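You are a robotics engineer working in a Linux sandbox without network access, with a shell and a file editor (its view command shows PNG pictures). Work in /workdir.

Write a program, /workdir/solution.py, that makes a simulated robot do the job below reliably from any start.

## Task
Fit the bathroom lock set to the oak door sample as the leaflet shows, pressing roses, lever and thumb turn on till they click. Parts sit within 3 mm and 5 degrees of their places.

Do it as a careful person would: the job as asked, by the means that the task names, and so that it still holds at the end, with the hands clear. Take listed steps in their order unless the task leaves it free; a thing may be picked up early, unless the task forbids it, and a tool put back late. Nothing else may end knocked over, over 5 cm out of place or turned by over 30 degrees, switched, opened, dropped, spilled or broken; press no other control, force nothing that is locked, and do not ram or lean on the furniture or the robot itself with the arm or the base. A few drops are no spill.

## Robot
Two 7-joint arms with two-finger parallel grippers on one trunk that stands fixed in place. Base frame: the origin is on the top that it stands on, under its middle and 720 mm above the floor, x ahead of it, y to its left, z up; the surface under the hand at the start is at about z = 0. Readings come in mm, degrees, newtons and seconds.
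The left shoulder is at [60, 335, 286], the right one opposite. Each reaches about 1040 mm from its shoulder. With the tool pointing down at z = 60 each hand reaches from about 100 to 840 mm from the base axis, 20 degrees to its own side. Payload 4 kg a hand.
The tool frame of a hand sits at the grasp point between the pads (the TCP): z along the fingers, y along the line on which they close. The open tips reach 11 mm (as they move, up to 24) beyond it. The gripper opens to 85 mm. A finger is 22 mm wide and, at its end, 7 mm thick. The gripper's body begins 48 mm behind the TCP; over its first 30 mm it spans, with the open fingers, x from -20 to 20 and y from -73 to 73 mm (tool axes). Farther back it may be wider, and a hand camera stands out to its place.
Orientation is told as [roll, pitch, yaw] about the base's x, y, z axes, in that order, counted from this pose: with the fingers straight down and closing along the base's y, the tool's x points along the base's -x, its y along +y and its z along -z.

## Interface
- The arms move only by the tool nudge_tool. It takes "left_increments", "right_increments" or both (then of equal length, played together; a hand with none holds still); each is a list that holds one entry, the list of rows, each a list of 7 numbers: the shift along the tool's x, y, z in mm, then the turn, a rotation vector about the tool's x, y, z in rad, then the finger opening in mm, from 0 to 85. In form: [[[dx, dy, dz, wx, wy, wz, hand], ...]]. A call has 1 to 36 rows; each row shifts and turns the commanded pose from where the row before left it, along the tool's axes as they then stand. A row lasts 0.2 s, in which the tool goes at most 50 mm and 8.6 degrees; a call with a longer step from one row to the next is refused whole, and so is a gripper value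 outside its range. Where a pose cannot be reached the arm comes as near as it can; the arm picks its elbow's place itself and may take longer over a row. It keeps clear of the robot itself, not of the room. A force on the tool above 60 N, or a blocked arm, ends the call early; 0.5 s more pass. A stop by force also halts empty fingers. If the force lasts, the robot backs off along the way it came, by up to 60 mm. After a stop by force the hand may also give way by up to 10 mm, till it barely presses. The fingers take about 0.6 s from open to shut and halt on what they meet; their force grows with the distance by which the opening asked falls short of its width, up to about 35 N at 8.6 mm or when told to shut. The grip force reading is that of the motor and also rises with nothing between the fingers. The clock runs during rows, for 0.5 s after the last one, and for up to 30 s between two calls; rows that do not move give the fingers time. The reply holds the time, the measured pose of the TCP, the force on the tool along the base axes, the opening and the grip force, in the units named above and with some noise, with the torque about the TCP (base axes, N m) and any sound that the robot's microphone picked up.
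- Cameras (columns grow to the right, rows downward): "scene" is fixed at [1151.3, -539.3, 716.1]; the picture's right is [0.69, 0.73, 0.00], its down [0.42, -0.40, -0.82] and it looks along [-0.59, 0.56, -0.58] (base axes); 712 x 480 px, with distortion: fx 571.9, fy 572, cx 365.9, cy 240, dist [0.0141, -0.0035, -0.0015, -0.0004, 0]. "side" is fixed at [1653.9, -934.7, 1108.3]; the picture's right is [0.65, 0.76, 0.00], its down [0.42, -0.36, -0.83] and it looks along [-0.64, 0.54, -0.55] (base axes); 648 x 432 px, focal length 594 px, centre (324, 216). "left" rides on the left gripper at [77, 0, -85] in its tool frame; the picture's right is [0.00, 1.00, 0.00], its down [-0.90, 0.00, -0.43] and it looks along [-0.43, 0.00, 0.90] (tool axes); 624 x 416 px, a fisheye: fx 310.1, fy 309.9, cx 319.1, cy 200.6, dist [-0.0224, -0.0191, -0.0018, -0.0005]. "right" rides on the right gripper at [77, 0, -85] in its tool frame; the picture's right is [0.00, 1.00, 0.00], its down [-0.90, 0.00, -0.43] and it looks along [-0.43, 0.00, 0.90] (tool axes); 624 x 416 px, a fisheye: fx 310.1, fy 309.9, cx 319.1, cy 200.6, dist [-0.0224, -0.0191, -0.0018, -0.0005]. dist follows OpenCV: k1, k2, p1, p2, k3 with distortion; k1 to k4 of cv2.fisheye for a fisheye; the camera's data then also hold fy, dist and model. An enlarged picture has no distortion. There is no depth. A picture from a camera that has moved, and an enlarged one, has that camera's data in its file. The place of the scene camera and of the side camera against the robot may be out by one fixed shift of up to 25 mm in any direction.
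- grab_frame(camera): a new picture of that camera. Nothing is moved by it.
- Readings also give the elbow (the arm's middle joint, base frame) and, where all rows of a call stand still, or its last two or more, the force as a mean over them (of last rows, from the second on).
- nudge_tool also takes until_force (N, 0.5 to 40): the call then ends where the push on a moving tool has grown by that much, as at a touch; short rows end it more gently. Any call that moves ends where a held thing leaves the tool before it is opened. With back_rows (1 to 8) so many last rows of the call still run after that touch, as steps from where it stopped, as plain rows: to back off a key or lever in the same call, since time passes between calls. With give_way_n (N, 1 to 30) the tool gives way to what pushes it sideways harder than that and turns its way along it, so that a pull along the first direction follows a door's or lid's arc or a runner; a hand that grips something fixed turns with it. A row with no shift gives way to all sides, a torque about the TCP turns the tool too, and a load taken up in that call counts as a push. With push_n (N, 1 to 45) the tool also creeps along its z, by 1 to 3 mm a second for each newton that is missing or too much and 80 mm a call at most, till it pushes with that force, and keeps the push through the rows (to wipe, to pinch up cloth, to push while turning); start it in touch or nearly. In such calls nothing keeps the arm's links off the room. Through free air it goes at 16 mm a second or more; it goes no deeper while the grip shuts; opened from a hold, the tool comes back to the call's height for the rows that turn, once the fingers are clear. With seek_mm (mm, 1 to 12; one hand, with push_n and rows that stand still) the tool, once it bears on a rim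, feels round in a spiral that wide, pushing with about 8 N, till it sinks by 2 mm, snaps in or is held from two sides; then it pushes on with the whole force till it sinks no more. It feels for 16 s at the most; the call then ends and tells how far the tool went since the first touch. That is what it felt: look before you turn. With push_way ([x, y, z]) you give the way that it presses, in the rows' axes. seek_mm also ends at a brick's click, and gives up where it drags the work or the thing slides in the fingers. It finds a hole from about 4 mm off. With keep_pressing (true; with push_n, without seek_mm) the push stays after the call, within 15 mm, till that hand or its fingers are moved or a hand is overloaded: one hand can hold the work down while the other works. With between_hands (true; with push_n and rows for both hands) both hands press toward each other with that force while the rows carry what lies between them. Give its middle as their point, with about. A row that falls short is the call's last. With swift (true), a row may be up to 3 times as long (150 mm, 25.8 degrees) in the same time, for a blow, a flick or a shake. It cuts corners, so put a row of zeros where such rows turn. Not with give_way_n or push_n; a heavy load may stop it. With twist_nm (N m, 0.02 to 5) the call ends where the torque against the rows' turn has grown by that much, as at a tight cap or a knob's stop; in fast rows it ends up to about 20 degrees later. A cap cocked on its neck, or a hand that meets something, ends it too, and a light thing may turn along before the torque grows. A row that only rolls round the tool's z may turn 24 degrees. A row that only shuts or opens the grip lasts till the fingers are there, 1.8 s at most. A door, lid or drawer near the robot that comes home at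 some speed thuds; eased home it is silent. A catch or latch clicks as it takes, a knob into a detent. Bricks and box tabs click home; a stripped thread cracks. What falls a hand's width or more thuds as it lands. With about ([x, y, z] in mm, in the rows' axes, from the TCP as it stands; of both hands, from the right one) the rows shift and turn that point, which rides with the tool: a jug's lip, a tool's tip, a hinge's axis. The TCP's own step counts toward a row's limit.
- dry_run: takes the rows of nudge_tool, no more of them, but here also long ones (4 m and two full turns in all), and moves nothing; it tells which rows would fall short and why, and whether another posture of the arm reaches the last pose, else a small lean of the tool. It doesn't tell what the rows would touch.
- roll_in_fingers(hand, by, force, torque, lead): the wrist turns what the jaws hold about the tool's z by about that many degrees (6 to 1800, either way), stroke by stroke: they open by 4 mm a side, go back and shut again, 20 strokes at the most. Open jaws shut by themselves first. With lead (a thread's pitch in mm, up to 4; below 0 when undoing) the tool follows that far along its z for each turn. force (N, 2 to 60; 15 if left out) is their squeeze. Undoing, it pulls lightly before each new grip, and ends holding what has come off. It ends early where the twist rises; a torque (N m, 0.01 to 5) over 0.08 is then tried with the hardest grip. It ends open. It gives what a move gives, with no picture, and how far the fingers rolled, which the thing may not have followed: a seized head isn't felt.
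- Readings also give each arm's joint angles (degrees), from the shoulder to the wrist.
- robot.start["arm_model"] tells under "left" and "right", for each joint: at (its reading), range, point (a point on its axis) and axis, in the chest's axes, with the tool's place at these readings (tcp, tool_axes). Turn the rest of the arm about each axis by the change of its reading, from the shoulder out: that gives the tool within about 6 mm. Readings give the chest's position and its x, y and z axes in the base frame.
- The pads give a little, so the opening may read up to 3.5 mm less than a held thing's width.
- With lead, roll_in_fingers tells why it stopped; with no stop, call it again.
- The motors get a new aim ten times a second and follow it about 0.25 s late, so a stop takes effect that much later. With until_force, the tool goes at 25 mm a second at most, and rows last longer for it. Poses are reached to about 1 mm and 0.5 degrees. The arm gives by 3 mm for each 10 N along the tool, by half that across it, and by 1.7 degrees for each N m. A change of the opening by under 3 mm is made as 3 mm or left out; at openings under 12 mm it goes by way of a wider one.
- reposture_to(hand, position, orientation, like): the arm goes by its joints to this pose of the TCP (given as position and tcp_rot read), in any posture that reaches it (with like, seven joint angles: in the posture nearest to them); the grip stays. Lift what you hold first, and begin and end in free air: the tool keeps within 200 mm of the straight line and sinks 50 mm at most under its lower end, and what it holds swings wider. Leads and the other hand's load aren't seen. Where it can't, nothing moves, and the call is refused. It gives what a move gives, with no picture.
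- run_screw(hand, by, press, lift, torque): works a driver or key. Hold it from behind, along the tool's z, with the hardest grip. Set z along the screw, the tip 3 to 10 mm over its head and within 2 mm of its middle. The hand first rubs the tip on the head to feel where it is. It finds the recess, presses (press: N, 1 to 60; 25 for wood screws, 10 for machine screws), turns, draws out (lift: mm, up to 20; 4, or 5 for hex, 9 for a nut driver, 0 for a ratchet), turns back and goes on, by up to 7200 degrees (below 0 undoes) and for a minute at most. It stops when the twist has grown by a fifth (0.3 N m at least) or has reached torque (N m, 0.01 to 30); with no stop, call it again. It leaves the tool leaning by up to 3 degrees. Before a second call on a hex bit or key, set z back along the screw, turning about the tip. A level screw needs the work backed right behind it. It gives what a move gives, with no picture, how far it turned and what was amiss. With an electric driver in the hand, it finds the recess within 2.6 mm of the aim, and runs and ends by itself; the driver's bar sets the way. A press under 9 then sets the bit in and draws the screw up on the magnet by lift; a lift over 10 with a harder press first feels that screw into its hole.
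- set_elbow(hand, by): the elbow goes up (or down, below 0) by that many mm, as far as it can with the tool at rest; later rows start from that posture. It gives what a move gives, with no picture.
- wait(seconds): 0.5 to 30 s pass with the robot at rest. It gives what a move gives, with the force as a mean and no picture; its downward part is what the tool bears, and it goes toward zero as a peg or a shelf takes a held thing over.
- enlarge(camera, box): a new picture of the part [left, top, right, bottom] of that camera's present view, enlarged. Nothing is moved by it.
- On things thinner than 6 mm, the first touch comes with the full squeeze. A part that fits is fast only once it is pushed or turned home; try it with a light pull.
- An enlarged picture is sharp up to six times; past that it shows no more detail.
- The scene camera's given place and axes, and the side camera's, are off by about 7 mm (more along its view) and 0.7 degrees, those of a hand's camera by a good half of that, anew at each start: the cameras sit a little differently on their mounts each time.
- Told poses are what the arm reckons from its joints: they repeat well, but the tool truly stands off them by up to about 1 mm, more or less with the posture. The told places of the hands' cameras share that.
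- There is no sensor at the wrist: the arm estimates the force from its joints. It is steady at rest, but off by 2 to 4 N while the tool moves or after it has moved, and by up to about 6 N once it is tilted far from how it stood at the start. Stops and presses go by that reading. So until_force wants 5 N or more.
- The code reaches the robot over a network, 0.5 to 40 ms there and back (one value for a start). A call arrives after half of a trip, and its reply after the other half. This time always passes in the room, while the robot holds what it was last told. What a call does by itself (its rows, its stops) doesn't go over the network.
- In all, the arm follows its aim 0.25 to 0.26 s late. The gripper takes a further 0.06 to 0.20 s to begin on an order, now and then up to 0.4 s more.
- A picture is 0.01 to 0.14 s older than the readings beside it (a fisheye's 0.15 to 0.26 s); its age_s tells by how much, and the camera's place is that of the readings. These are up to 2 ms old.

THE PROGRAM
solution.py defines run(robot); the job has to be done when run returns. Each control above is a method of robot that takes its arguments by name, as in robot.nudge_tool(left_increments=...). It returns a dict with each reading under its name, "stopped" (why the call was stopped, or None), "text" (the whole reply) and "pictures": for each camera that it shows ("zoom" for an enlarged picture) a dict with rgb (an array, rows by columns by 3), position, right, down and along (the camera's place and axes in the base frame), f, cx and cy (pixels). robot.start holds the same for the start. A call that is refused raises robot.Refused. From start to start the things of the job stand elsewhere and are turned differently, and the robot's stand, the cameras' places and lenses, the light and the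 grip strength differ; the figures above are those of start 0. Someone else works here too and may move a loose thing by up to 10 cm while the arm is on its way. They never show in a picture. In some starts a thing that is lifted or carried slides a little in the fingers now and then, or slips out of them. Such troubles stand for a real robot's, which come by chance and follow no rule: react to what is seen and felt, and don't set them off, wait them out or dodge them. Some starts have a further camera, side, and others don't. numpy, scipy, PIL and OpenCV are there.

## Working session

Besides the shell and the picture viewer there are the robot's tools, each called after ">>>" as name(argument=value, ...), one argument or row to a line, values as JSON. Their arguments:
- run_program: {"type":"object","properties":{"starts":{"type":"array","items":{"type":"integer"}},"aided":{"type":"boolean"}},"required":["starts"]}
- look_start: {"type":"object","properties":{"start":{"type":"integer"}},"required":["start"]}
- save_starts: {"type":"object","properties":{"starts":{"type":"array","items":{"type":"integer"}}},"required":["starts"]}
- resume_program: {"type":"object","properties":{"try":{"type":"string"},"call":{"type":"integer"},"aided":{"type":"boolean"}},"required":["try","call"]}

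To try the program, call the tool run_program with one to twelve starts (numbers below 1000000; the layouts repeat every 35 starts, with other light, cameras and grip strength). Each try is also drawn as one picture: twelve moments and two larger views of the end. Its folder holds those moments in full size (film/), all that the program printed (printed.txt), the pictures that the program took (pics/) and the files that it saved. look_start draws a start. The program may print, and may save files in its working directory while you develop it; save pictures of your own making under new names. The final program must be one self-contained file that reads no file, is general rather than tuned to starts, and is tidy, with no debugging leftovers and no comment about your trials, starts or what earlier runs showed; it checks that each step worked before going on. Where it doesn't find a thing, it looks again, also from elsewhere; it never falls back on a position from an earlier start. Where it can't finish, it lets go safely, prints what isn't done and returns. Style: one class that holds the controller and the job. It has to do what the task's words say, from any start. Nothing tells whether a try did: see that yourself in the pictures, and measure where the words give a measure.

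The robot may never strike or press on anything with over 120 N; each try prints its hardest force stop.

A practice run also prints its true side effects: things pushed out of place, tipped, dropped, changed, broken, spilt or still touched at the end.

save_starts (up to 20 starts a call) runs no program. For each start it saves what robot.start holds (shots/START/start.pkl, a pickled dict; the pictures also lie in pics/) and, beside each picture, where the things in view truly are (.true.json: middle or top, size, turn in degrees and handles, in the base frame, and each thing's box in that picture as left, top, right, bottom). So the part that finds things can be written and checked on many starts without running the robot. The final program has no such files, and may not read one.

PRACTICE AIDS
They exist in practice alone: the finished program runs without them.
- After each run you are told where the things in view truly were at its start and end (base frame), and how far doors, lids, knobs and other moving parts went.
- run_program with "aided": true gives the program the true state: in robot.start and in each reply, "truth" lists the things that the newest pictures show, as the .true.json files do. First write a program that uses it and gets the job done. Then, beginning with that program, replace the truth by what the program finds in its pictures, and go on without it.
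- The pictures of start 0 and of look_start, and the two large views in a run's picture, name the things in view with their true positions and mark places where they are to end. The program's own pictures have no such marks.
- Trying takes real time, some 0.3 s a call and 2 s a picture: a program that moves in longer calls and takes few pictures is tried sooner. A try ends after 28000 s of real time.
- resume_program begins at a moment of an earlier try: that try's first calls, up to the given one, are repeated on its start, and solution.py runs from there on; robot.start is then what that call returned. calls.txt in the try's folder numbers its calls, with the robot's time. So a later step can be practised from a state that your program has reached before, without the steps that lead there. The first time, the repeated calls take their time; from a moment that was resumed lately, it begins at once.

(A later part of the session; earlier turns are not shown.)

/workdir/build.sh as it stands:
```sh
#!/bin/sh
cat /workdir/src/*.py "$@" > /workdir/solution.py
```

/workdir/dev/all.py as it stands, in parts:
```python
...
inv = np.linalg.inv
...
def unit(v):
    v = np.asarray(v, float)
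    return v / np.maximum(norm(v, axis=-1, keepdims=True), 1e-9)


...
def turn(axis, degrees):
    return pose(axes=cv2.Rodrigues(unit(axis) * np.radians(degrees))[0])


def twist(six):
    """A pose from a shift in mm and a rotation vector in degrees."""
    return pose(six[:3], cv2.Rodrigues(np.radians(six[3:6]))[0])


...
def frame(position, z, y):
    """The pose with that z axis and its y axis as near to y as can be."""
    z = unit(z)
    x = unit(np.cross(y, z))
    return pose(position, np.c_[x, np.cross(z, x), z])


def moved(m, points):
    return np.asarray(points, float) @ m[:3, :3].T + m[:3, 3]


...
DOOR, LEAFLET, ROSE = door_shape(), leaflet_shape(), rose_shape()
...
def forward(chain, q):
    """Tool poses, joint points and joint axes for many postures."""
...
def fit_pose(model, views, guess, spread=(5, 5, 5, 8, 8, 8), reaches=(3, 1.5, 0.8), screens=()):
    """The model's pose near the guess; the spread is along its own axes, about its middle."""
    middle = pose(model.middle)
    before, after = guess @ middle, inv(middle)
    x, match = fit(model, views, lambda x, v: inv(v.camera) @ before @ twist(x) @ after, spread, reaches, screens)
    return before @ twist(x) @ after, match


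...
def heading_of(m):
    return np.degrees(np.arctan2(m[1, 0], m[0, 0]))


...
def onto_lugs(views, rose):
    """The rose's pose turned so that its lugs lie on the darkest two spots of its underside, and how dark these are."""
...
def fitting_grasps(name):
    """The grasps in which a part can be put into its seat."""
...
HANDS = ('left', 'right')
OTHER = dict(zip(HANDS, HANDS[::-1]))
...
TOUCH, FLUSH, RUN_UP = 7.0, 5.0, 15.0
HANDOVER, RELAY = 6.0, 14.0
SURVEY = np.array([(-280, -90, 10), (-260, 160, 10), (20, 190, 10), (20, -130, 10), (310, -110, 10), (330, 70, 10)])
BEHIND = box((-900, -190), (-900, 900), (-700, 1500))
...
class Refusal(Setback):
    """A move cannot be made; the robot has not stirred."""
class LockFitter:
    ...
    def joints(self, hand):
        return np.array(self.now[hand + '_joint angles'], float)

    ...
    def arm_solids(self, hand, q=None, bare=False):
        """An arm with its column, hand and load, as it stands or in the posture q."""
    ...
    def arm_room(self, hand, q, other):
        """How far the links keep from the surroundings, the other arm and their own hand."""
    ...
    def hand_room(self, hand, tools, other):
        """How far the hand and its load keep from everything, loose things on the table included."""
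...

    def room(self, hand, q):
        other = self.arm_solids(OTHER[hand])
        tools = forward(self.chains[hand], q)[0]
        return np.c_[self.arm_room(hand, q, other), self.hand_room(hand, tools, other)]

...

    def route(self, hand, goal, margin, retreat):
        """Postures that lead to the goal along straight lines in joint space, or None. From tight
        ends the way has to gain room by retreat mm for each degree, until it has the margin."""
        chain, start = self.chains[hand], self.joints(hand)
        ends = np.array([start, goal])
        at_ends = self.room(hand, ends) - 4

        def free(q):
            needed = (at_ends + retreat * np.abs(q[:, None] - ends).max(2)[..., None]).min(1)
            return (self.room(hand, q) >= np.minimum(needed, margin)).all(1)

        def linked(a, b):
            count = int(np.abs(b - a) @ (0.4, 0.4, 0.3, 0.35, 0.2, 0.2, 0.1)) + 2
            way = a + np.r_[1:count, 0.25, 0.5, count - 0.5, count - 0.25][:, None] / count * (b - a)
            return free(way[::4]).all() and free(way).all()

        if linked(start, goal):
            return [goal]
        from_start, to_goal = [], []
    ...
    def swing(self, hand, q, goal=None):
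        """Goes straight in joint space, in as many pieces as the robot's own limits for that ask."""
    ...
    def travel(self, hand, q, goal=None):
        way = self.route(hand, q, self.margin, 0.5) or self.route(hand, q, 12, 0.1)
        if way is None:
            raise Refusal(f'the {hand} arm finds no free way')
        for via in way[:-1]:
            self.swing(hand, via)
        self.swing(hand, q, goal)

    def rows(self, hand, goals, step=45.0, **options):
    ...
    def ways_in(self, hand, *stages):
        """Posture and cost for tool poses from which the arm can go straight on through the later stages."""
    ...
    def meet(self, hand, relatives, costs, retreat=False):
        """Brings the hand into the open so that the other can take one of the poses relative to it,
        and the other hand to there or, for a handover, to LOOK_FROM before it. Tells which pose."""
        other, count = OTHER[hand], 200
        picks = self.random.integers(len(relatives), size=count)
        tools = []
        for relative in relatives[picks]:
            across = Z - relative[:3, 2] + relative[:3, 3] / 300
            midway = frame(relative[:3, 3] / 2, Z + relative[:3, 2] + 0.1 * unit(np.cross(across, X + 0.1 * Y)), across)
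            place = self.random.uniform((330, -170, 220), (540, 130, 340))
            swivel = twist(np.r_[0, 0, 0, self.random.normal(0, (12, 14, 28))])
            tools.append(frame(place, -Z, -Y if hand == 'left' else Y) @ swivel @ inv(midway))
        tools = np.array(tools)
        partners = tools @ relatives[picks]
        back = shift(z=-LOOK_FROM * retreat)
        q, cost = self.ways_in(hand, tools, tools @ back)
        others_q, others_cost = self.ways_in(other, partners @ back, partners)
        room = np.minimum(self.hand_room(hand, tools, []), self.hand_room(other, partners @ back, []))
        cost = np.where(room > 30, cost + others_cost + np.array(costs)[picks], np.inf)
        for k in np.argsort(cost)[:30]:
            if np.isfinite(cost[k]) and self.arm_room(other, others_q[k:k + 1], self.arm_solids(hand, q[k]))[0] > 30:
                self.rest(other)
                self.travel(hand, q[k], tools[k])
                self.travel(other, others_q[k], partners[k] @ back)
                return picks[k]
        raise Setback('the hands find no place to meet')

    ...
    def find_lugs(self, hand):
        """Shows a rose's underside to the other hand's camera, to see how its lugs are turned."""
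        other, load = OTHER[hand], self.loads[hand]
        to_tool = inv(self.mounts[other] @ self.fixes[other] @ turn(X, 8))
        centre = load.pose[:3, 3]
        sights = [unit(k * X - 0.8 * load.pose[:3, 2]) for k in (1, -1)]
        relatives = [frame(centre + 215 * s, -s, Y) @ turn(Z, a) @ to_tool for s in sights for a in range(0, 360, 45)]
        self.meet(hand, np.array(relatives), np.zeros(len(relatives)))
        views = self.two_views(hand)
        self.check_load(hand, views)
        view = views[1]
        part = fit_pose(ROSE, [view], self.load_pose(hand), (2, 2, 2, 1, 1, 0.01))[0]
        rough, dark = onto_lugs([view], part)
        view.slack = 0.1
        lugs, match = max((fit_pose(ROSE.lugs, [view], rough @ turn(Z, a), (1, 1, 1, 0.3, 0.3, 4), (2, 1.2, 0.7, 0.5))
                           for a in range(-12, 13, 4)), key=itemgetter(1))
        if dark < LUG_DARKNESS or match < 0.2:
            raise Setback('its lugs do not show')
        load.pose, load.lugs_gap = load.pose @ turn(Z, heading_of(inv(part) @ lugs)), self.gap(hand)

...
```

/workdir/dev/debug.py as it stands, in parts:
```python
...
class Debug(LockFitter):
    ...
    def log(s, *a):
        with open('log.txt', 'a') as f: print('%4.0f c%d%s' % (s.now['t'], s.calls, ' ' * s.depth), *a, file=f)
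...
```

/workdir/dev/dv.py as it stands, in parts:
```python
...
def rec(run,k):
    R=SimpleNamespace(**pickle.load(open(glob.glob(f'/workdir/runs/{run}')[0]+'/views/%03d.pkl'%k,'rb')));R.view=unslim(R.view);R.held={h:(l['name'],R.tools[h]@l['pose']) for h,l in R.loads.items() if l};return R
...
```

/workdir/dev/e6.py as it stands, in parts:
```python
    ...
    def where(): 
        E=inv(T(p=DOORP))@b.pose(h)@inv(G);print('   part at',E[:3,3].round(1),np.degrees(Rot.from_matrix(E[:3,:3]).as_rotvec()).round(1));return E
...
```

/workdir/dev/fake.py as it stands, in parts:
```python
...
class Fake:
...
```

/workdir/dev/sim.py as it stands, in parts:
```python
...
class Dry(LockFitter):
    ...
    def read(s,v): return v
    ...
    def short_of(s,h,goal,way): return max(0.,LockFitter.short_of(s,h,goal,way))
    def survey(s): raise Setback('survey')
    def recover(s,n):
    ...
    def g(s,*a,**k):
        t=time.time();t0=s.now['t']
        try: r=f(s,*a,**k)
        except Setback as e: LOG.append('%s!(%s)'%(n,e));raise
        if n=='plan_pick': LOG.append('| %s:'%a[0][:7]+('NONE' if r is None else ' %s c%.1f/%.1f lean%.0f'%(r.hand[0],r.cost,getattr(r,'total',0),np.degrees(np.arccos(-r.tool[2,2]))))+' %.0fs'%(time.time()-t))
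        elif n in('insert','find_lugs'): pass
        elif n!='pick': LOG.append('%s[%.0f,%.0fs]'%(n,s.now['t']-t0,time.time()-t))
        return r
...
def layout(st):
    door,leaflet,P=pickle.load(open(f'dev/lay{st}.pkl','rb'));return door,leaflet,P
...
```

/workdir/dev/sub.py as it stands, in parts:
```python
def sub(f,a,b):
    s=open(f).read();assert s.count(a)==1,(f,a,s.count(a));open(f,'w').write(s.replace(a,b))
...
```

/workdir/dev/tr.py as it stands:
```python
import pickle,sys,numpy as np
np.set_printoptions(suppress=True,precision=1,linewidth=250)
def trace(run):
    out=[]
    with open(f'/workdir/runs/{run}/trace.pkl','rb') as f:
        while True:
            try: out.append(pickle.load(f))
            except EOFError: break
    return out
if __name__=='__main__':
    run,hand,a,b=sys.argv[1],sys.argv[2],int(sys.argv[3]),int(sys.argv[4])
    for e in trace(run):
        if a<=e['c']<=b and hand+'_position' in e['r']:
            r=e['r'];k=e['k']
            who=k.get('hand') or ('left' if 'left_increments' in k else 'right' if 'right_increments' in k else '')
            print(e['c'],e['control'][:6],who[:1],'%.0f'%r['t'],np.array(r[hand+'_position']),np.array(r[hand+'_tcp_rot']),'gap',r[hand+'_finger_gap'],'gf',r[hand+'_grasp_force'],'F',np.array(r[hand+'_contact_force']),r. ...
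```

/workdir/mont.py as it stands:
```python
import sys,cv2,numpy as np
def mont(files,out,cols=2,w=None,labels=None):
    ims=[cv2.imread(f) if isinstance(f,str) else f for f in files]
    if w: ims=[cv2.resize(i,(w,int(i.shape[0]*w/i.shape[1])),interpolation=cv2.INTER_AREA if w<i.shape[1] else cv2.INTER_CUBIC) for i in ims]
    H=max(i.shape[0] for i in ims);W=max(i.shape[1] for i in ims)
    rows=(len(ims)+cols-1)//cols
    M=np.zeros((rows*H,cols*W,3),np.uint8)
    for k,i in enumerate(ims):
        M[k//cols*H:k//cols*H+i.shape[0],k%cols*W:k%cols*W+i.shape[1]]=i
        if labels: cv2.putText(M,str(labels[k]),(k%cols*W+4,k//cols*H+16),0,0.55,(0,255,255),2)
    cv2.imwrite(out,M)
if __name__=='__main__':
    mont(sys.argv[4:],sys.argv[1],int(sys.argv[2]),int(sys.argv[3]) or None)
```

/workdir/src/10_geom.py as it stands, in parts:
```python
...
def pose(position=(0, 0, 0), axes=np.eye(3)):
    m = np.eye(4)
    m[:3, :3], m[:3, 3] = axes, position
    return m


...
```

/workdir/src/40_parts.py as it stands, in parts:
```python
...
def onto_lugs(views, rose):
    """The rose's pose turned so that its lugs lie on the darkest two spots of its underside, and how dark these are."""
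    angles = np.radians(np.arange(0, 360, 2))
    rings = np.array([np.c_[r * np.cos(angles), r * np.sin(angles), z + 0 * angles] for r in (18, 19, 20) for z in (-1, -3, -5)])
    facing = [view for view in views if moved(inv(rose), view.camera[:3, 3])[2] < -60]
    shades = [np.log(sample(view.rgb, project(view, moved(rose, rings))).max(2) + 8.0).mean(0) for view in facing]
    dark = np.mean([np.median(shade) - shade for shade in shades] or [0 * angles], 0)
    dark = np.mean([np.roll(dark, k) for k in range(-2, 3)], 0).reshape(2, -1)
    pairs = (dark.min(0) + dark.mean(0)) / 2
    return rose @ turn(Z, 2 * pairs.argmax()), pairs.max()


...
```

```bash
cd /workdir; export OMP_NUM_THREADS=1 OPENBLAS_NUM_THREADS=1; cat > dev/t30.py <<'EOF'
import sys
A=sys.argv[1:];sys.argv=sys.argv[:1]
src=open('/workdir/dev/sim.py').read().split("if __name__")[0];exec(src)
for st in (0,5,3):
  s=Dry(Fake(st));s.door,s.leaflet,s.parts=layout(st);LOG=[];s.margin=22
  for hand in HANDS:
   for under in (0.8,0.55):
    other=OTHER[hand];g=fitting_grasps('first rose')[0];lp=inv(g.pose)
    s.loads={h:None for h in HANDS};s.loads[hand]=SimpleNamespace(name='first rose',pose=lp,width=52)
    to_tool=inv(s.mounts[other]@s.fixes[other]@turn(X,8));centre=lp[:3,3]
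    sights=[unit(k*X-under*lp[:3,2]) for k in (1,-1)]
    rel=np.array([frame(centre+215*v,-v,Y)@turn(Z,a)@to_tool for v in sights for a in range(0,360,45)])
    rg=s.random;N=1500;picks=rg.integers(len(rel),size=N);tools=[];T=[]
    for r in rel[picks]:
        t=rg.uniform(0,50);toward=unit(r[:3,3]*(1,1,0))
        place=rg.uniform((300,-170,130),(560,130,340));head=rg.uniform(0,360)
        m=frame(place,-Z,moved(turn(Z,head),X))@twist(np.r_[0,0,0,t*np.cross(Z,toward)])
        tools.append(m);T.append((t,head))
    tools=np.array(tools);partners=tools@rel[picks];T=np.array(T)
    q,c=s.ways_in(hand,tools,tools);q2,c2=s.ways_in(other,partners,partners)
    room=np.minimum(s.hand_room(hand,tools,[]),s.hand_room(other,partners,[]))
    cost=np.where(room>30,c+c2,np.inf)
    for k in np.flatnonzero(np.isfinite(cost)):
        if s.arm_room(other,q2[k:k+1],s.arm_solids(hand,q[k]))[0]<=30: cost[k]=np.inf
    print(st,hand,under,end=': ')
    for lo in range(0,50,10):
        sel=(T[:,0]>=lo)&(T[:,0]<lo+10);k=np.flatnonzero(sel)[cost[sel].argmin()]
        d=(partners[k]-tools[k])[:2,3]
        print('%d:%d ok c%.1f z%.0f dir%.0f a%d|'%(lo,np.isfinite(cost[sel]).sum(),cost[k],tools[k,2,3],np.degrees(np.arctan2(d[1],d[0])),picks[k]%8*45),end=' ')
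    print(flush=True)
EOF
time python3 dev/t30.py
```

```text
0 left 0.8: 0:7 ok c2.2 z275 dir-79 a45| 10:11 ok c1.5 z308 dir-99 a45| 20:30 ok c1.4 z165 dir-83 a90| 30:30 ok c1.2 z277 dir-111 a0| 40:35 ok c1.6 z173 dir-81 a0| 
0 left 0.55: 0:12 ok c2.5 z276 dir-89 a180| 10:37 ok c1.3 z225 dir-108 a0| 20:31 ok c1.3 z143 dir-98 a45| 30:50 ok c1.2 z253 dir-101 a0| 40:60 ok c1.0 z254 dir-88 a315| 
0 right 0.8: 0:3 ok c1.5 z329 dir179 a90| 10:3 ok c6.0 z240 dir-173 a90| 20:6 ok c2.5 z332 dir73 a225| 30:6 ok c1.4 z267 dir82 a135| 40:20 ok c1.8 z311 dir109 a45| 
0 right 0.55: 0:7 ok c1.8 z319 dir96 a135| 10:14 ok c2.8 z210 dir107 a90| 20:12 ok c1.8 z290 dir93 a45| 30:21 ok c1.5 z295 dir80 a45| 40:30 ok c1.3 z313 dir97 a180| 
5 left 0.8: 0:3 ok c5.0 z258 dir-98 a135| 10:1 ok c4.3 z317 dir-113 a270| 20:9 ok c1.8 z250 dir-88 a315| 30:9 ok c1.9 z273 dir-79 a315| 40:6 ok c3.7 z211 dir-99 a135| 
5 left 0.55: 0:3 ok c3.8 z276 dir-89 a180| 10:9 ok c2.1 z326 dir-78 a45| 20:8 ok c1.4 z233 dir-89 a270| 30:11 ok c2.1 z279 dir-98 a90| 40:22 ok c1.2 z340 dir-109 a180| 
5 right 0.8: 0:3 ok c1.9 z270 dir90 a135| 10:3 ok c4.2 z248 dir111 a225| 20:11 ok c0.9 z327 dir92 a0| 30:12 ok c0.9 z213 dir82 a45| 40:17 ok c1.5 z322 dir103 a90| 
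5 right 0.55: 0:5 ok c2.1 z319 dir95 a135| 10:10 ok c0.9 z223 dir91 a0| 20:13 ok c1.0 z338 dir90 a0| 30:20 ok c0.7 z295 dir81 a45| 40:16 ok c0.7 z339 dir85 a45| 
3 left 0.8: 0:8 ok c2.2 z275 dir-79 a45| 10:12 ok c1.8 z291 dir-102 a225| 20:30 ok c1.3 z246 dir-77 a225| 30:31 ok c1.9 z340 dir-64 a225| 40:36 ok c1.7 z173 dir-82 a0| 
3 left 0.55: 0:13 ok c1.9 z247 dir-93 a315| 10:37 ok c1.3 z248 dir-72 a270| 20:31 ok c1.5 z233 dir-88 a270| 30:50 ok c1.3 z222 dir-83 a225| 40:61 ok c1.1 z179 dir-106 a135| 
3 right 0.8: 0:2 ok c1.7 z329 dir178 a90| 10:3 ok c5.9 z240 dir-173 a90| 20:5 ok c3.4 z259 dir-174 a90| 30:6 ok c1.3 z267 dir81 a135| 40:19 ok c1.2 z311 dir108 a45| 
3 right 0.55: 0:6 ok c2.2 z319 dir95 a135| 10:12 ok c2.2 z210 dir106 a90| 20:11 ok c1.2 z290 dir93 a45| 30:20 ok c0.8 z295 dir80 a45| 40:30 ok c0.7 z339 dir85 a45| 
real	0m37.017s
user	0m36.305s
sys	0m0.311s
```

```bash
cd /workdir; export OMP_NUM_THREADS=1 OPENBLAS_NUM_THREADS=1; cat dev/dv.py | head -60; cat > dev/t31.py <<'EOF'
exec(open('/workdir/dev/dv.py').read())
import glob,re
for d in sorted(glob.glob('runs/0[23]*_start*')):
    try: L=open(d+'/log.txt').read()
    except: continue
    if sys.argv[1:] and not any(a in d for a in sys.argv[1:]): continue
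    for m in re.finditer(r'find_lugs (\w+) v(\d+)-(\d+) .*tilt (\d+)/(\d+) yaw (\S+)',L):
        try: R=rec(d[5:],int(m[3]))
        except Exception as e: continue
        name,P=R.held[m[1]]
        v=R.view
        part=fit_pose(ROSE,[v],P,(2,2,2,1,1,.01))[0]
        rough,dark=onto_lugs([v],part);v.slack=.1
        lugs,match=max((fit_pose(ROSE.lugs,[v],rough@turn(Z,a),(1,1,1,.3,.3,4),(2,1.2,.7,.5)) for a in range(-12,13,4)),key=itemgetter(1))
        eye=moved(inv(part),v.camera[:3,3])
        print(d[5:],m[3],'tilt',m[5],'yawerr',m[6],'sight %.0f dark %.2f match %.2f d %.1f'%(np.degrees(np.arcsin(-unit(eye)[2])),dark,match,heading_of(inv(rough)@lugs)))
EOF
python3 dev/t31.py 030 024 | awk '{printf "%s | ", $0; if (NR%2==0) print ""}'
```

```text
import json,glob,sys,time,pickle,os
sys.path.insert(0,'/workdir')
exec(compile(''.join(open(_f).read() for _f in sorted(glob.glob('/workdir/src/*.py'))),'/workdir/dev/all.py','exec'));open('/workdir/dev/all.py','w').write(''.join(open(_f).read() for _f in sorted(glob.glob('/workdir/src/*.py'))))
from mont import mont
np.set_printoptions(suppress=True,precision=2,linewidth=200)
def load(f,fix=np.eye(4)):
    c=json.load(open(f.replace('.png','.json')));c['rgb']=cv2.imread(f)[...,::-1].copy()
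    v=as_view(c,told_camera(c)@fix);v.name=f;return v
def draw(v,items,scale=1,crop=False):
    im=cv2.resize(v.rgb[...,::-1].copy(),None,fx=scale,fy=scale,interpolation=cv2.INTER_CUBIC)
    for model,M,*col in items:
        tc=inv(v.camera)@M
        p,t,_=visible_edges(model,inv(tc)[:3,3],placed(inv(M),v.screens))
        for u in pixels(v,moved(tc,p)):
            if np.abs(u).max()<3000: cv2.circle(im,tuple((((u+.5)*scale-.5)*16).astype(int)),14,col[0] if col else (0,255,0),-1,cv2.LINE_AA,4)
    return im
def mk(solids,edges,**k):
    return SimpleNamespace(solids=solids,edges=np.concatenate(edges),middle=np.zeros(3),**k)
def dimfit(make,d0,views,place,spread,reaches=(3,1.5,1,.8,.6),dsig=1.5):
    "make(dims)->model; alternates edge search with a joint solve for dims and x"
    names=list(d0);d=np.array([d0[n] for n in names],float);x=np.zeros(len(spread));nx=len(x);nd=len(d)
    sl=np.zeros(2*len(views))
    for reach in reaches:
      for rep in range(2):
        model=make(SimpleNamespace(**dict(zip(names,d))))
        P=lambda x,sl,k: shift(*sl[2*k:2*k+2])@place(x,views[k])
        prior=np.r_[spread,[dsig]*nd,[v.slack for v in views for _ in 'xy']]**-2.0
        N=np.diag(prior);g=prior*np.r_[x,d-np.array(list(d0.values())),sl];sc=[]
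        alts=[]
        for j in range(nd):
            dd=d.copy();dd[j]+=1e-4;alts.append(make(SimpleNamespace(**dict(zip(names,dd)))).edges)
        for k,v in enumerate(views):
            m=P(x,sl,k);e=find_edges(model,v,m,reach)
            if e is None: continue
            rows=(e.planes[:,:,None]*np.c_[e.points,np.ones(len(e.points))][:,None]).reshape(-1,12)
            misses=(rows@m[:3].ravel())[:,None]+e.offsets;soft=max(reach*(.5,.3)[rep],.9*e.pixel)
            votes=e.strength/(1+(misses/soft)**2)**2;b=votes.argmax(1);i=np.arange(len(b));miss,vote=misses[i,b],votes[i,b]
            J=np.zeros((len(b),len(prior)))
            for j in range(nx): J[:,j]=rows@(P(x+1e-3*np.eye(nx)[j],sl,k)-m)[:3].ravel()/1e-3
            E=model.edges[e.index];side=(e.points-E[:,:3])/np.maximum(E[:,12:],1e-9)
            for j in range(nd):
                if len(alts[j])!=len(model.edges): continue
                D=(alts[j][e.index]-E)/1e-4;J[:,nx+j]=(e.planes*((D[:,:3]+side*D[:,12:])@m[:3,:3].T)).sum(1)
            J[:,nx+nd+2*k:nx+nd+2*k+2]=e.planes[:,:2]
            W=J.T*vote/(1.5*soft)**2;N+=W@J;g+=W@miss;sc.append(vote.mean())
        s=np.linalg.solve(N,g);x-=s[:nx];d-=s[nx:nx+nd];sl-=s[nx+nd:]
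    sd=np.sqrt(np.diag(inv(N)))
    print('x',x,'match',np.round(sc,2),'slack',sl)
    print('  '.join('%s=%.2f(%.2f)'%(n,a,b) for n,a,b in zip(names,d,sd[nx:])))
    return x,make(SimpleNamespace(**dict(zip(names,d)))),[P(x,sl,k) for k in range(len(views))]
def truth(st):
    th={}
    for s in (st%35,st%35+35):
        for f in glob.glob(f'/workdir/shots/{s}/pics/*.true.json'):
            for t in json.load(open(f))['things']: th[(t['name'],tuple(t['centre']))]=t
    return [th[k] for k in sorted(th)]
def true_door(st):
    t=[t for t in truth(st) if t['name']=='thin spindle'][0]
    return shift(*t['centre'][:2])@turn(Z,t['yaw'])@shift(325,0)
def unslim(d):
024_start0 49 tilt 90 yawerr 1 sight 45 dark 1.06 match 0.50 d 6.8 | 024_start0 58 tilt 88 yawerr 0 sight 45 dark 0.93 match 0.58 d 7.0 | 
024_start10 49 tilt 54 yawerr 0 sight 39 dark 1.40 match 0.59 d -7.3 | 024_start10 58 tilt 48 yawerr -1 sight 39 dark 1.36 match 0.57 d 7.1 | 
024_start11 51 tilt 48 yawerr -0 sight 39 dark 0.85 match 0.53 d -4.1 | 024_start11 60 tilt 44 yawerr 0 sight 31 dark 0.87 match 0.43 d -4.8 | 
024_start2 61 tilt 45 yawerr -1 sight 38 dark 1.23 match 0.53 d 6.2 | 024_start2 74 tilt 59 yawerr 0 sight 45 dark 0.90 match 0.61 d -9.3 | 
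024_start4 52 tilt 78 yawerr 0 sight 39 dark 1.32 match 0.60 d -14.2 | 024_start4 61 tilt 64 yawerr -0 sight 38 dark 0.80 match 0.48 d 5.0 | 
024_start6 61 tilt 58 yawerr 1 sight 38 dark 1.16 match 0.51 d -6.1 | 024_start6 82 tilt 39 yawerr -0 sight 38 dark 1.09 match 0.57 d 9.0 | 
024_start6 95 tilt 66 yawerr 0 sight 38 dark 0.76 match 0.44 d 7.8 | 024_start6 104 tilt 54 yawerr 0 sight 38 dark 0.69 match 0.46 d -16.4 | 
024_start7 54 tilt 52 yawerr 0 sight 38 dark 0.95 match 0.40 d -2.1 | 024_start7 63 tilt 69 yawerr 0 sight 39 dark 1.49 match 0.45 d 5.8 | 
024_start7 76 tilt 78 yawerr -0 sight 38 dark 1.02 match 0.47 d 6.6 | 024_start8 65 tilt 68 yawerr 0 sight 38 dark 1.19 match 0.40 d 8.7 | 
024_start8 79 tilt 56 yawerr -0 sight 38 dark 1.28 match 0.42 d 6.3 | 030_start10 49 tilt 66 yawerr -0 sight 38 dark 1.25 match 0.54 d 5.5 | 
030_start10 58 tilt 79 yawerr 0 sight 39 dark 0.82 match 0.60 d -5.1 | 030_start10 62 tilt 57 yawerr 0 sight 38 dark 1.07 match 0.55 d 4.2 | 
030_start13 49 tilt 75 yawerr 0 sight 38 dark 0.97 match 0.48 d -3.6 | 030_start13 58 tilt 62 yawerr -0 sight 39 dark 0.96 match 0.45 d -3.6 | 
030_start15 55 tilt 80 yawerr -4 sight 38 dark 1.09 match 0.58 d -0.8 | 030_start15 78 tilt 62 yawerr 0 sight 45 dark 0.26 match 0.09 d -13.5 | 
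030_start16 51 tilt 60 yawerr -0 sight 40 dark 1.00 match 0.60 d -3.4 | 030_start16 60 tilt 44 yawerr -0 sight 38 dark 1.25 match 0.58 d -7.5 | 
030_start17 49 tilt 108 yawerr 0 sight 49 dark 1.13 match 0.50 d 11.5 | 030_start17 53 tilt 79 yawerr 0 sight 26 dark 1.27 match 0.39 d -10.7 | 
030_start17 62 tilt 48 yawerr -0 sight 38 dark 0.93 match 0.40 d -4.0 | 030_start17 66 tilt 75 yawerr -0 sight 39 dark 1.09 match 0.48 d -3.2 | 
030_start17 70 tilt 88 yawerr -0 sight 38 dark 0.95 match 0.48 d -3.9 | 030_start18 49 tilt 58 yawerr 0 sight 38 dark 1.03 match 0.49 d 3.9 | 
030_start18 61 tilt 75 yawerr -0 sight 38 dark 1.06 match 0.53 d -5.1 | 030_start20 63 tilt 66 yawerr -1 sight 38 dark 0.96 match 0.44 d -6.2 | 
030_start20 72 tilt 37 yawerr 0 sight 39 dark 1.06 match 0.65 d -13.6 | 030_start21 49 tilt 66 yawerr -0 sight 39 dark 0.76 match 0.51 d 3.2 | 
030_start21 70 tilt 68 yawerr -0 sight 39 dark 0.68 match 0.50 d -7.2 | 030_start23 49 tilt 68 yawerr -1 sight 39 dark 1.19 match 0.63 d -7.8 | 
030_start23 61 tilt 68 yawerr -0 sight 40 dark 1.11 match 0.60 d -7.8 | 030_start23 67 tilt 41 yawerr -2 sight 37 dark 1.18 match 0.34 d -4.1 | 
030_start25 49 tilt 80 yawerr -0 sight 39 dark 0.74 match 0.54 d -5.4 | 030_start25 61 tilt 36 yawerr 0 sight 38 dark 0.87 match 0.51 d -2.6 | 
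```

```bash
cd /workdir; export OMP_NUM_THREADS=1 OPENBLAS_NUM_THREADS=1; cp -r src src_030; cat dev/sub.py; cat > /tmp/e.py <<'EOF'
exec(open('/workdir/dev/sub.py').read())
sub('50_robot', """HANDOVER, RELAY = 6.0, 14.0
""", """HANDOVER, RELAY, LEVEL = 6.0, 14.0, 28.0
""")
sub('50_robot', """    def room(self, hand, q):
""", """    def tipping(self, hand, tools):
        \"\"\"How far a held rose is from level: one that falls on its edge rolls away. Other parts do not roll.\"\"\"
        load = self.loads[hand]
        if load and load.name.endswith('rose'):
            return np.degrees(np.arccos(np.minimum(np.abs((tools @ load.pose)[:, 2, 2]), 1)))
        return np.zeros(len(tools))

    def room(self, hand, q):
""")
sub('50_robot', """    def route(self, hand, goal, margin, retreat):
        \"\"\"Postures that lead to the goal along straight lines in joint space, or None. From tight
        ends the way has to gain room by retreat mm for each degree, until it has the margin.\"\"\"
        chain, start = self.chains[hand], self.joints(hand)
        ends = np.array([start, goal])
        at_ends = self.room(hand, ends) - 4

        def free(q):
            needed = (at_ends + retreat * np.abs(q[:, None] - ends).max(2)[..., None]).min(1)
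            return (self.room(hand, q) >= np.minimum(needed, margin)).all(1)
""", """    def route(self, hand, goal, margin, retreat, tilt):
        \"\"\"Postures that lead to the goal along straight lines in joint space, or None. From tight
        ends the way has to gain room by retreat mm for each degree, until it has the margin.\"\"\"
        chain, start = self.chains[hand], self.joints(hand)
        ends = np.array([start, goal])
        at_ends = self.room(hand, ends) - 4
        tilt = max(tilt, self.tipping(hand, forward(chain, ends)[0]).max() + 6)

        def free(q):
            needed = (at_ends + retreat * np.abs(q[:, None] - ends).max(2)[..., None]).min(1)
            return (self.room(hand, q) >= np.minimum(needed, margin)).all(1) & (self.tipping(hand, forward(chain, q)[0]) <= tilt)
""")
sub('50_robot', """        way = self.route(hand, q, self.margin, 0.5) or self.route(hand, q, 12, 0.1)
        if way is None:
            raise Refusal(f'the {hand} arm finds no free way')
        for via in way[:-1]:
            self.swing(hand, via)
        self.swing(hand, q, goal)
""", """        for demands in ((self.margin, 0.5, LEVEL), (self.margin, 0.5, 2 * LEVEL), (12, 0.1, 90)):
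            if way := self.route(hand, q, *demands):
                for via in way[:-1]:
                    self.swing(hand, via)
                return self.swing(hand, q, goal)
        raise Refusal(f'the {hand} arm finds no free way')
""")
sub('70_handle', """        other, count = OTHER[hand], 200
        picks = self.random.integers(len(relatives), size=count)
        tools = []
        for relative in relatives[picks]:
            across = Z - relative[:3, 2] + relative[:3, 3] / 300
            midway = frame(relative[:3, 3] / 2, Z + relative[:3, 2] + 0.1 * unit(np.cross(across, X + 0.1 * Y)), across)
            place = self.random.uniform((330, -170, 220), (540, 130, 340))
""", """        other, load = OTHER[hand], self.loads[hand]
        level = load.name.endswith('rose') * load.pose[:3, 2] * np.sign(load.pose[2, 2])
        picks = self.random.integers(len(relatives), size=500 if level.any() else 200)
        tools = []
        for relative in relatives[picks]:
            across = Z - relative[:3, 2] + relative[:3, 3] / 300
            down = unit(Z + relative[:3, 2] + 0.1 * unit(np.cross(across, X + 0.1 * Y))) + self.random.uniform(0, 5) * level
            midway = frame(relative[:3, 3] / 2, down, across)
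            place = self.random.uniform((330, -170, 170), (540, 130, 340))
""")
sub('70_handle', """        cost = np.where(room > 30, cost + others_cost + np.array(costs)[picks], np.inf)
""", """        falling = self.tipping(hand, tools) / 12 + tools[:, 2, 3] / 200
        cost = np.where(room > 30, cost + others_cost + falling + np.array(costs)[picks], np.inf)
""")
sub('70_handle', "unit(k * X - 0.8 * load.pose[:3, 2])", "unit(k * X - 0.6 * load.pose[:3, 2])")
sub('40_parts', "for z in (-1, -3, -5)]", "for z in (-1, -2.5, -4)]")
EOF
python3 /tmp/e.py; grep -n '^def frame' -A8 src/10_geom.py; grep -n 'def true_side' -A10 src/40_parts.py; cat dev/fake.py | head -50
```

```text
def sub(f,a,b):
    s=open(f).read();assert s.count(a)==1,(f,a,s.count(a));open(f,'w').write(s.replace(a,b))
def cut(f,a,b,new):
    "replace from marker a up to (not including) marker b"
    s=open(f).read();i=s.index(a);j=s.index(b,i) if b else len(s);open(f,'w').write(s[:i]+new+s[j:])
62:def frame(position, z, y):
63-    """The pose with that z axis and its y axis as near to y as can be."""
64-    z = unit(z)
65-    x = unit(np.cross(y, z))
66-    return pose(position, np.c_[x, np.cross(z, x), z])
67-
68-
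69-def moved(m, points):
70-    return np.asarray(points, float) @ m[:3, :3].T + m[:3, 3]
179:def true_side(views, rose):
180-    """A lying rose is upside down if its lugs show."""
181-    over = shift(z=9) @ turn(X, 180)
182-    upright = rose if rose[2, 2] > 0 else rose @ over
183-    flipped, dark = onto_lugs(views, upright @ over)
184-    return flipped if dark > LUG_DARKNESS else upright
185-
186-
187-def settle(model, views, guess, furniture=(), reaches=(4, 2, 1, 0.7)):
188-    """Fits the edges near the guess; gives how well the model then agrees with the views, and its pose."""
189-    m, match = fit_pose(model, views, guess, (5, 5, 5, 10, 10, 10), reaches, furniture)
# kinematic stand-in for the robot: checks planning code without pictures
class Fake:
    class Refused(Exception): pass
    def __init__(s,st):
        s.start=pickle.load(open(f'/workdir/shots/{st%35}/start.pkl','rb'));s.r={k:v for k,v in s.start.items() if k!='pictures'}
        s.ch={h:arm_chain(s.start['arm_model'][h],s.start['chest position']) for h in HANDS};s.n=0;s.worst=1e9
    def put(s,h,q,M):
        s.r=dict(s.r);s.r[h+'_joint angles']=list(q);s.r[h+'_position']=M[:3,3].tolist();s.r[h+'_tcp_rot']=euler_angles(M@DOWN);s.r['stopped']=None;return s.r
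    def reposture_to(s,hand,position,orientation,like):
        M=pose(position,Rotation.from_euler('xyz',orientation,degrees=True).as_matrix())@DOWN
        dt=np.abs(np.array(like)-s.r[hand+'_joint angles']).max()/20+.8;s.n+=1
        r=s.put(hand,like,M);r['t']+=dt;return r
    def wait(s,seconds): s.r=dict(s.r,t=s.r['t']+seconds+.5);return s.r
    def nudge_tool(s,**k):
        h=[h for h in HANDS if h+'_increments' in k][0];rows=k[h+'_increments'][0];assert len(rows)<=36
        M=pose(s.r[h+'_position'],Rotation.from_euler('xyz',s.r[h+'_tcp_rot'],degrees=True).as_matrix())@DOWN;q=np.array([s.r[h+'_joint angles']])
        for r in rows:
            assert norm(r[:3])<=50 and norm(r[3:6])<=.15
            M=M@twist(np.r_[r[:3],np.degrees(r[3:6])]);q,ok=inverse(s.ch[h],M[None],q,4,False)
            if not ok[0]: print('   !! row out of reach',q)
        r=s.put(h,q[0],M);r[h+'_finger_gap']=rows[-1][6];r['t']+=.2*len(rows)+.5;return rTraceback (most recent call last):
  File "/tmp/e.py", line 2, in <module>
    sub('50_robot', """HANDOVER, RELAY = 6.0, 14.0
    ~~~^^^^^^^^^^^^^^^^^^^^^^^^^^^^^^^^^^^^^^^^^^^
    """, """HANDOVER, RELAY, LEVEL = 6.0, 14.0, 28.0
    ^^^^^^^^^^^^^^^^^^^^^^^^^^^^^^^^^^^^^^^^^^^^^^^^
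    """)
    ^^^^
  File "<string>", line 2, in sub
FileNotFoundError: [Errno 2] No such file or directory: '50_robot'
```

```bash
cd /workdir; export OMP_NUM_THREADS=1 OPENBLAS_NUM_THREADS=1; sed -i "s|^def sub(f,a,b):|def sub(f,a,b):\n    f=f if '/' in f else f'/workdir/src/{f}.py'|; s|^def cut(f,a,b,new):|def cut(f,a,b,new):\n    f=f if '/' in f else f'/workdir/src/{f}.py'|" dev/sub.py; python3 /tmp/e.py; cat >> dev/sim.py <<'EOF'
EOF
python3 - <<'EOF'
exec(open('/workdir/dev/sub.py').read())
sub('/workdir/dev/sim.py',"    def survey(s): raise","""    def swing(s,h,q,goal=None):
        if s.loads[h] and s.loads[h].name.endswith('rose'):
            T=forward(s.chains[h],np.linspace(s.joints(h),q,11))[0];LOG.append('<%.0f z%.0f>'%(s.tipping(h,T).max(),T[:,2,3].max()))
        LockFitter.swing(s,h,q,goal)
    def survey(s): raise""")
EOF
(python3 dev/sim.py 0 1 2 3 4 5 6 7 8 > /tmp/s1 2>&1 &); timeout 570 python3 dev/sim.py 9 11 12 14 19 22 24 26 30 > /tmp/s2 2>&1; sleep 5; cat /tmp/s1 /tmp/s2 | sed 's/.*\(| first r.*\)| lever.*/\1/' | cut -c1-330; grep -c 'is fitted' /tmp/s1 /tmp/s2
```

```text
The lock set is fitted.
| first r: r c1.2/0.0 lean10 1s <6 z215> <5 z211> w0.6 push[19,1s] | second : l c1.3/0.0 lean17 1s <22 z285> <1 z285> w0.9 push[15,0s] 
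The lock set is fitted.
| first r: r c0.2/0.0 lean1 1s <7 z308> <6 z308> w0.9 push[15,0s] | second : l c2.0/0.0 lean1 1s <9 z261> <7 z257> w0.9 push[16,0s] 
The lock set is fitted.
| first r: r c0.2/0.0 lean0 1s <11 z252> <11 z252> w0.3 push[17,0s] | second : l c1.1/0.0 lean10 1s <6 z240> <1 z240> w0.9 push[15,0s] 
The lock set is fitted.
| first r: r c0.2/0.0 lean0 1s <7 z300> <7 z300> w0.7 push[13,0s] | second : l c1.3/0.0 lean10 1s <2 z252> <2 z252> w0.9 push[16,0s] 
The lock set is fitted.
| first r: r c0.2/0.0 lean3 1s <6 z308> <6 z308> w0.6 push[18,0s] | second : l c0.3/0.0 lean0 1s <9 z310> <9 z310> w0.8 push[15,0s] 
The lock set is fitted.
| first r: r c0.5/0.0 lean2 1s <12 z288> <12 z288> w0.9 push[12,0s] | second : r c2.0/0.0 lean22 1s <8 z227> <8 z227> w0.9 push[13,0s] 
The lock set is fitted.
| first r: r c0.2/0.0 lean3 1s <20 z337> <20 z337> w0.9 push[17,0s] | second : l c1.5/0.0 lean4 1s <11 z289> <11 z289> w0.9 push[16,0s] 
The lock set is fitted.
| first r: r c0.3/0.0 lean3 1s <7 z313> <7 z313> w0.9 push[15,0s] | second : r c0.2/0.0 lean2 1s <4 z314> <3 z314> w0.7 push[16,0s] 
The lock set is fitted.
| first r: r c0.2/0.0 lean0 1s <17 z231> <17 z231> w0.8 push[14,0s] | second : r c0.2/0.0 lean0 1s <24 z247> <24 z247> w0.5 push[15,0s] | lever: l c5.4/0.0 lean23 0s put_down[9,0s] 
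The lock set is fitted.
| first r: r c0.2/0.0 lean2 1s <11 z252> <11 z253> w0.9 push[15,0s] | second : r c0.2/0.0 lean2 1s <19 z338> <19 z338> w0.5 push[16,0s] 
The lock set is fitted.
| first r: r c0.2/0.0 lean0 1s <10 z327> <10 z327> w0.4 push[19,0s] | second : l c1.3/0.0 lean20 1s <21 z187> <17 z187> w0.9 push[17,0s] 
The lock set is fitted.
| first r: r c2.0/0.0 lean19 0s <11 z238> <10 z227> w0.7 push[14,0s] | second : r c0.3/0.0 lean0 1s <9 z309> <9 z309> w0.3 push[17,0s] 
The lock set is fitted.
| first r: r c0.2/0.0 lean0 1s <10 z271> <10 z271> w0.6 push[19,0s] | second : l c1.0/0.0 lean10 1s <1 z285> <1 z285> w0.9 push[15,0s] 
The lock set is fitted.
| first r: r c0.2/0.0 lean0 1s <11 z247> <11 z247> w0.3 push[17,0s] | second : r c0.2/0.0 lean0 1s <11 z252> <11 z258> w0.3 push[16,0s] 
The lock set is fitted.
| first r: l c0.4/0.0 lean0 1s <17 z187> <17 z187> w0.7 push[15,0s] | second : l c0.2/0.0 lean0 1s <8 z312> <8 z312> w0.9 push[12,0s] 
The lock set is fitted.
| first r: l c1.2/0.0 lean10 1s <8 z181> <10 z181> <10 z182> w0.9 push[15,0s] | second : r c0.4/0.0 lean0 1s <7 z343> <7 z343> w0.9 push[13,0s] | lever: r c6.2/0.0 lean47 0s put_down[11,0s] 
The lock set is fitted.
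| first r: r c0.2/0.0 lean0 1s <13 z293> <13 z293> w0.4 push[18,0s] | second : l c0.5/0.0 lean0 1s <6 z280> <6 z280> w0.9 push[17,0s] 
The lock set is fitted.
| first r: r c0.2/0.0 lean0 1s <6 z288> <6 z288> w0.9 push[15,0s] | second : r c0.2/0.0 lean0 1s <7 z309> <7 z309> w0.8 push[16,1s] 
/tmp/s1:9
/tmp/s2:9
```

```bash
cd /workdir; ./build.sh dev/debug.py
```

```text
(no output)
```

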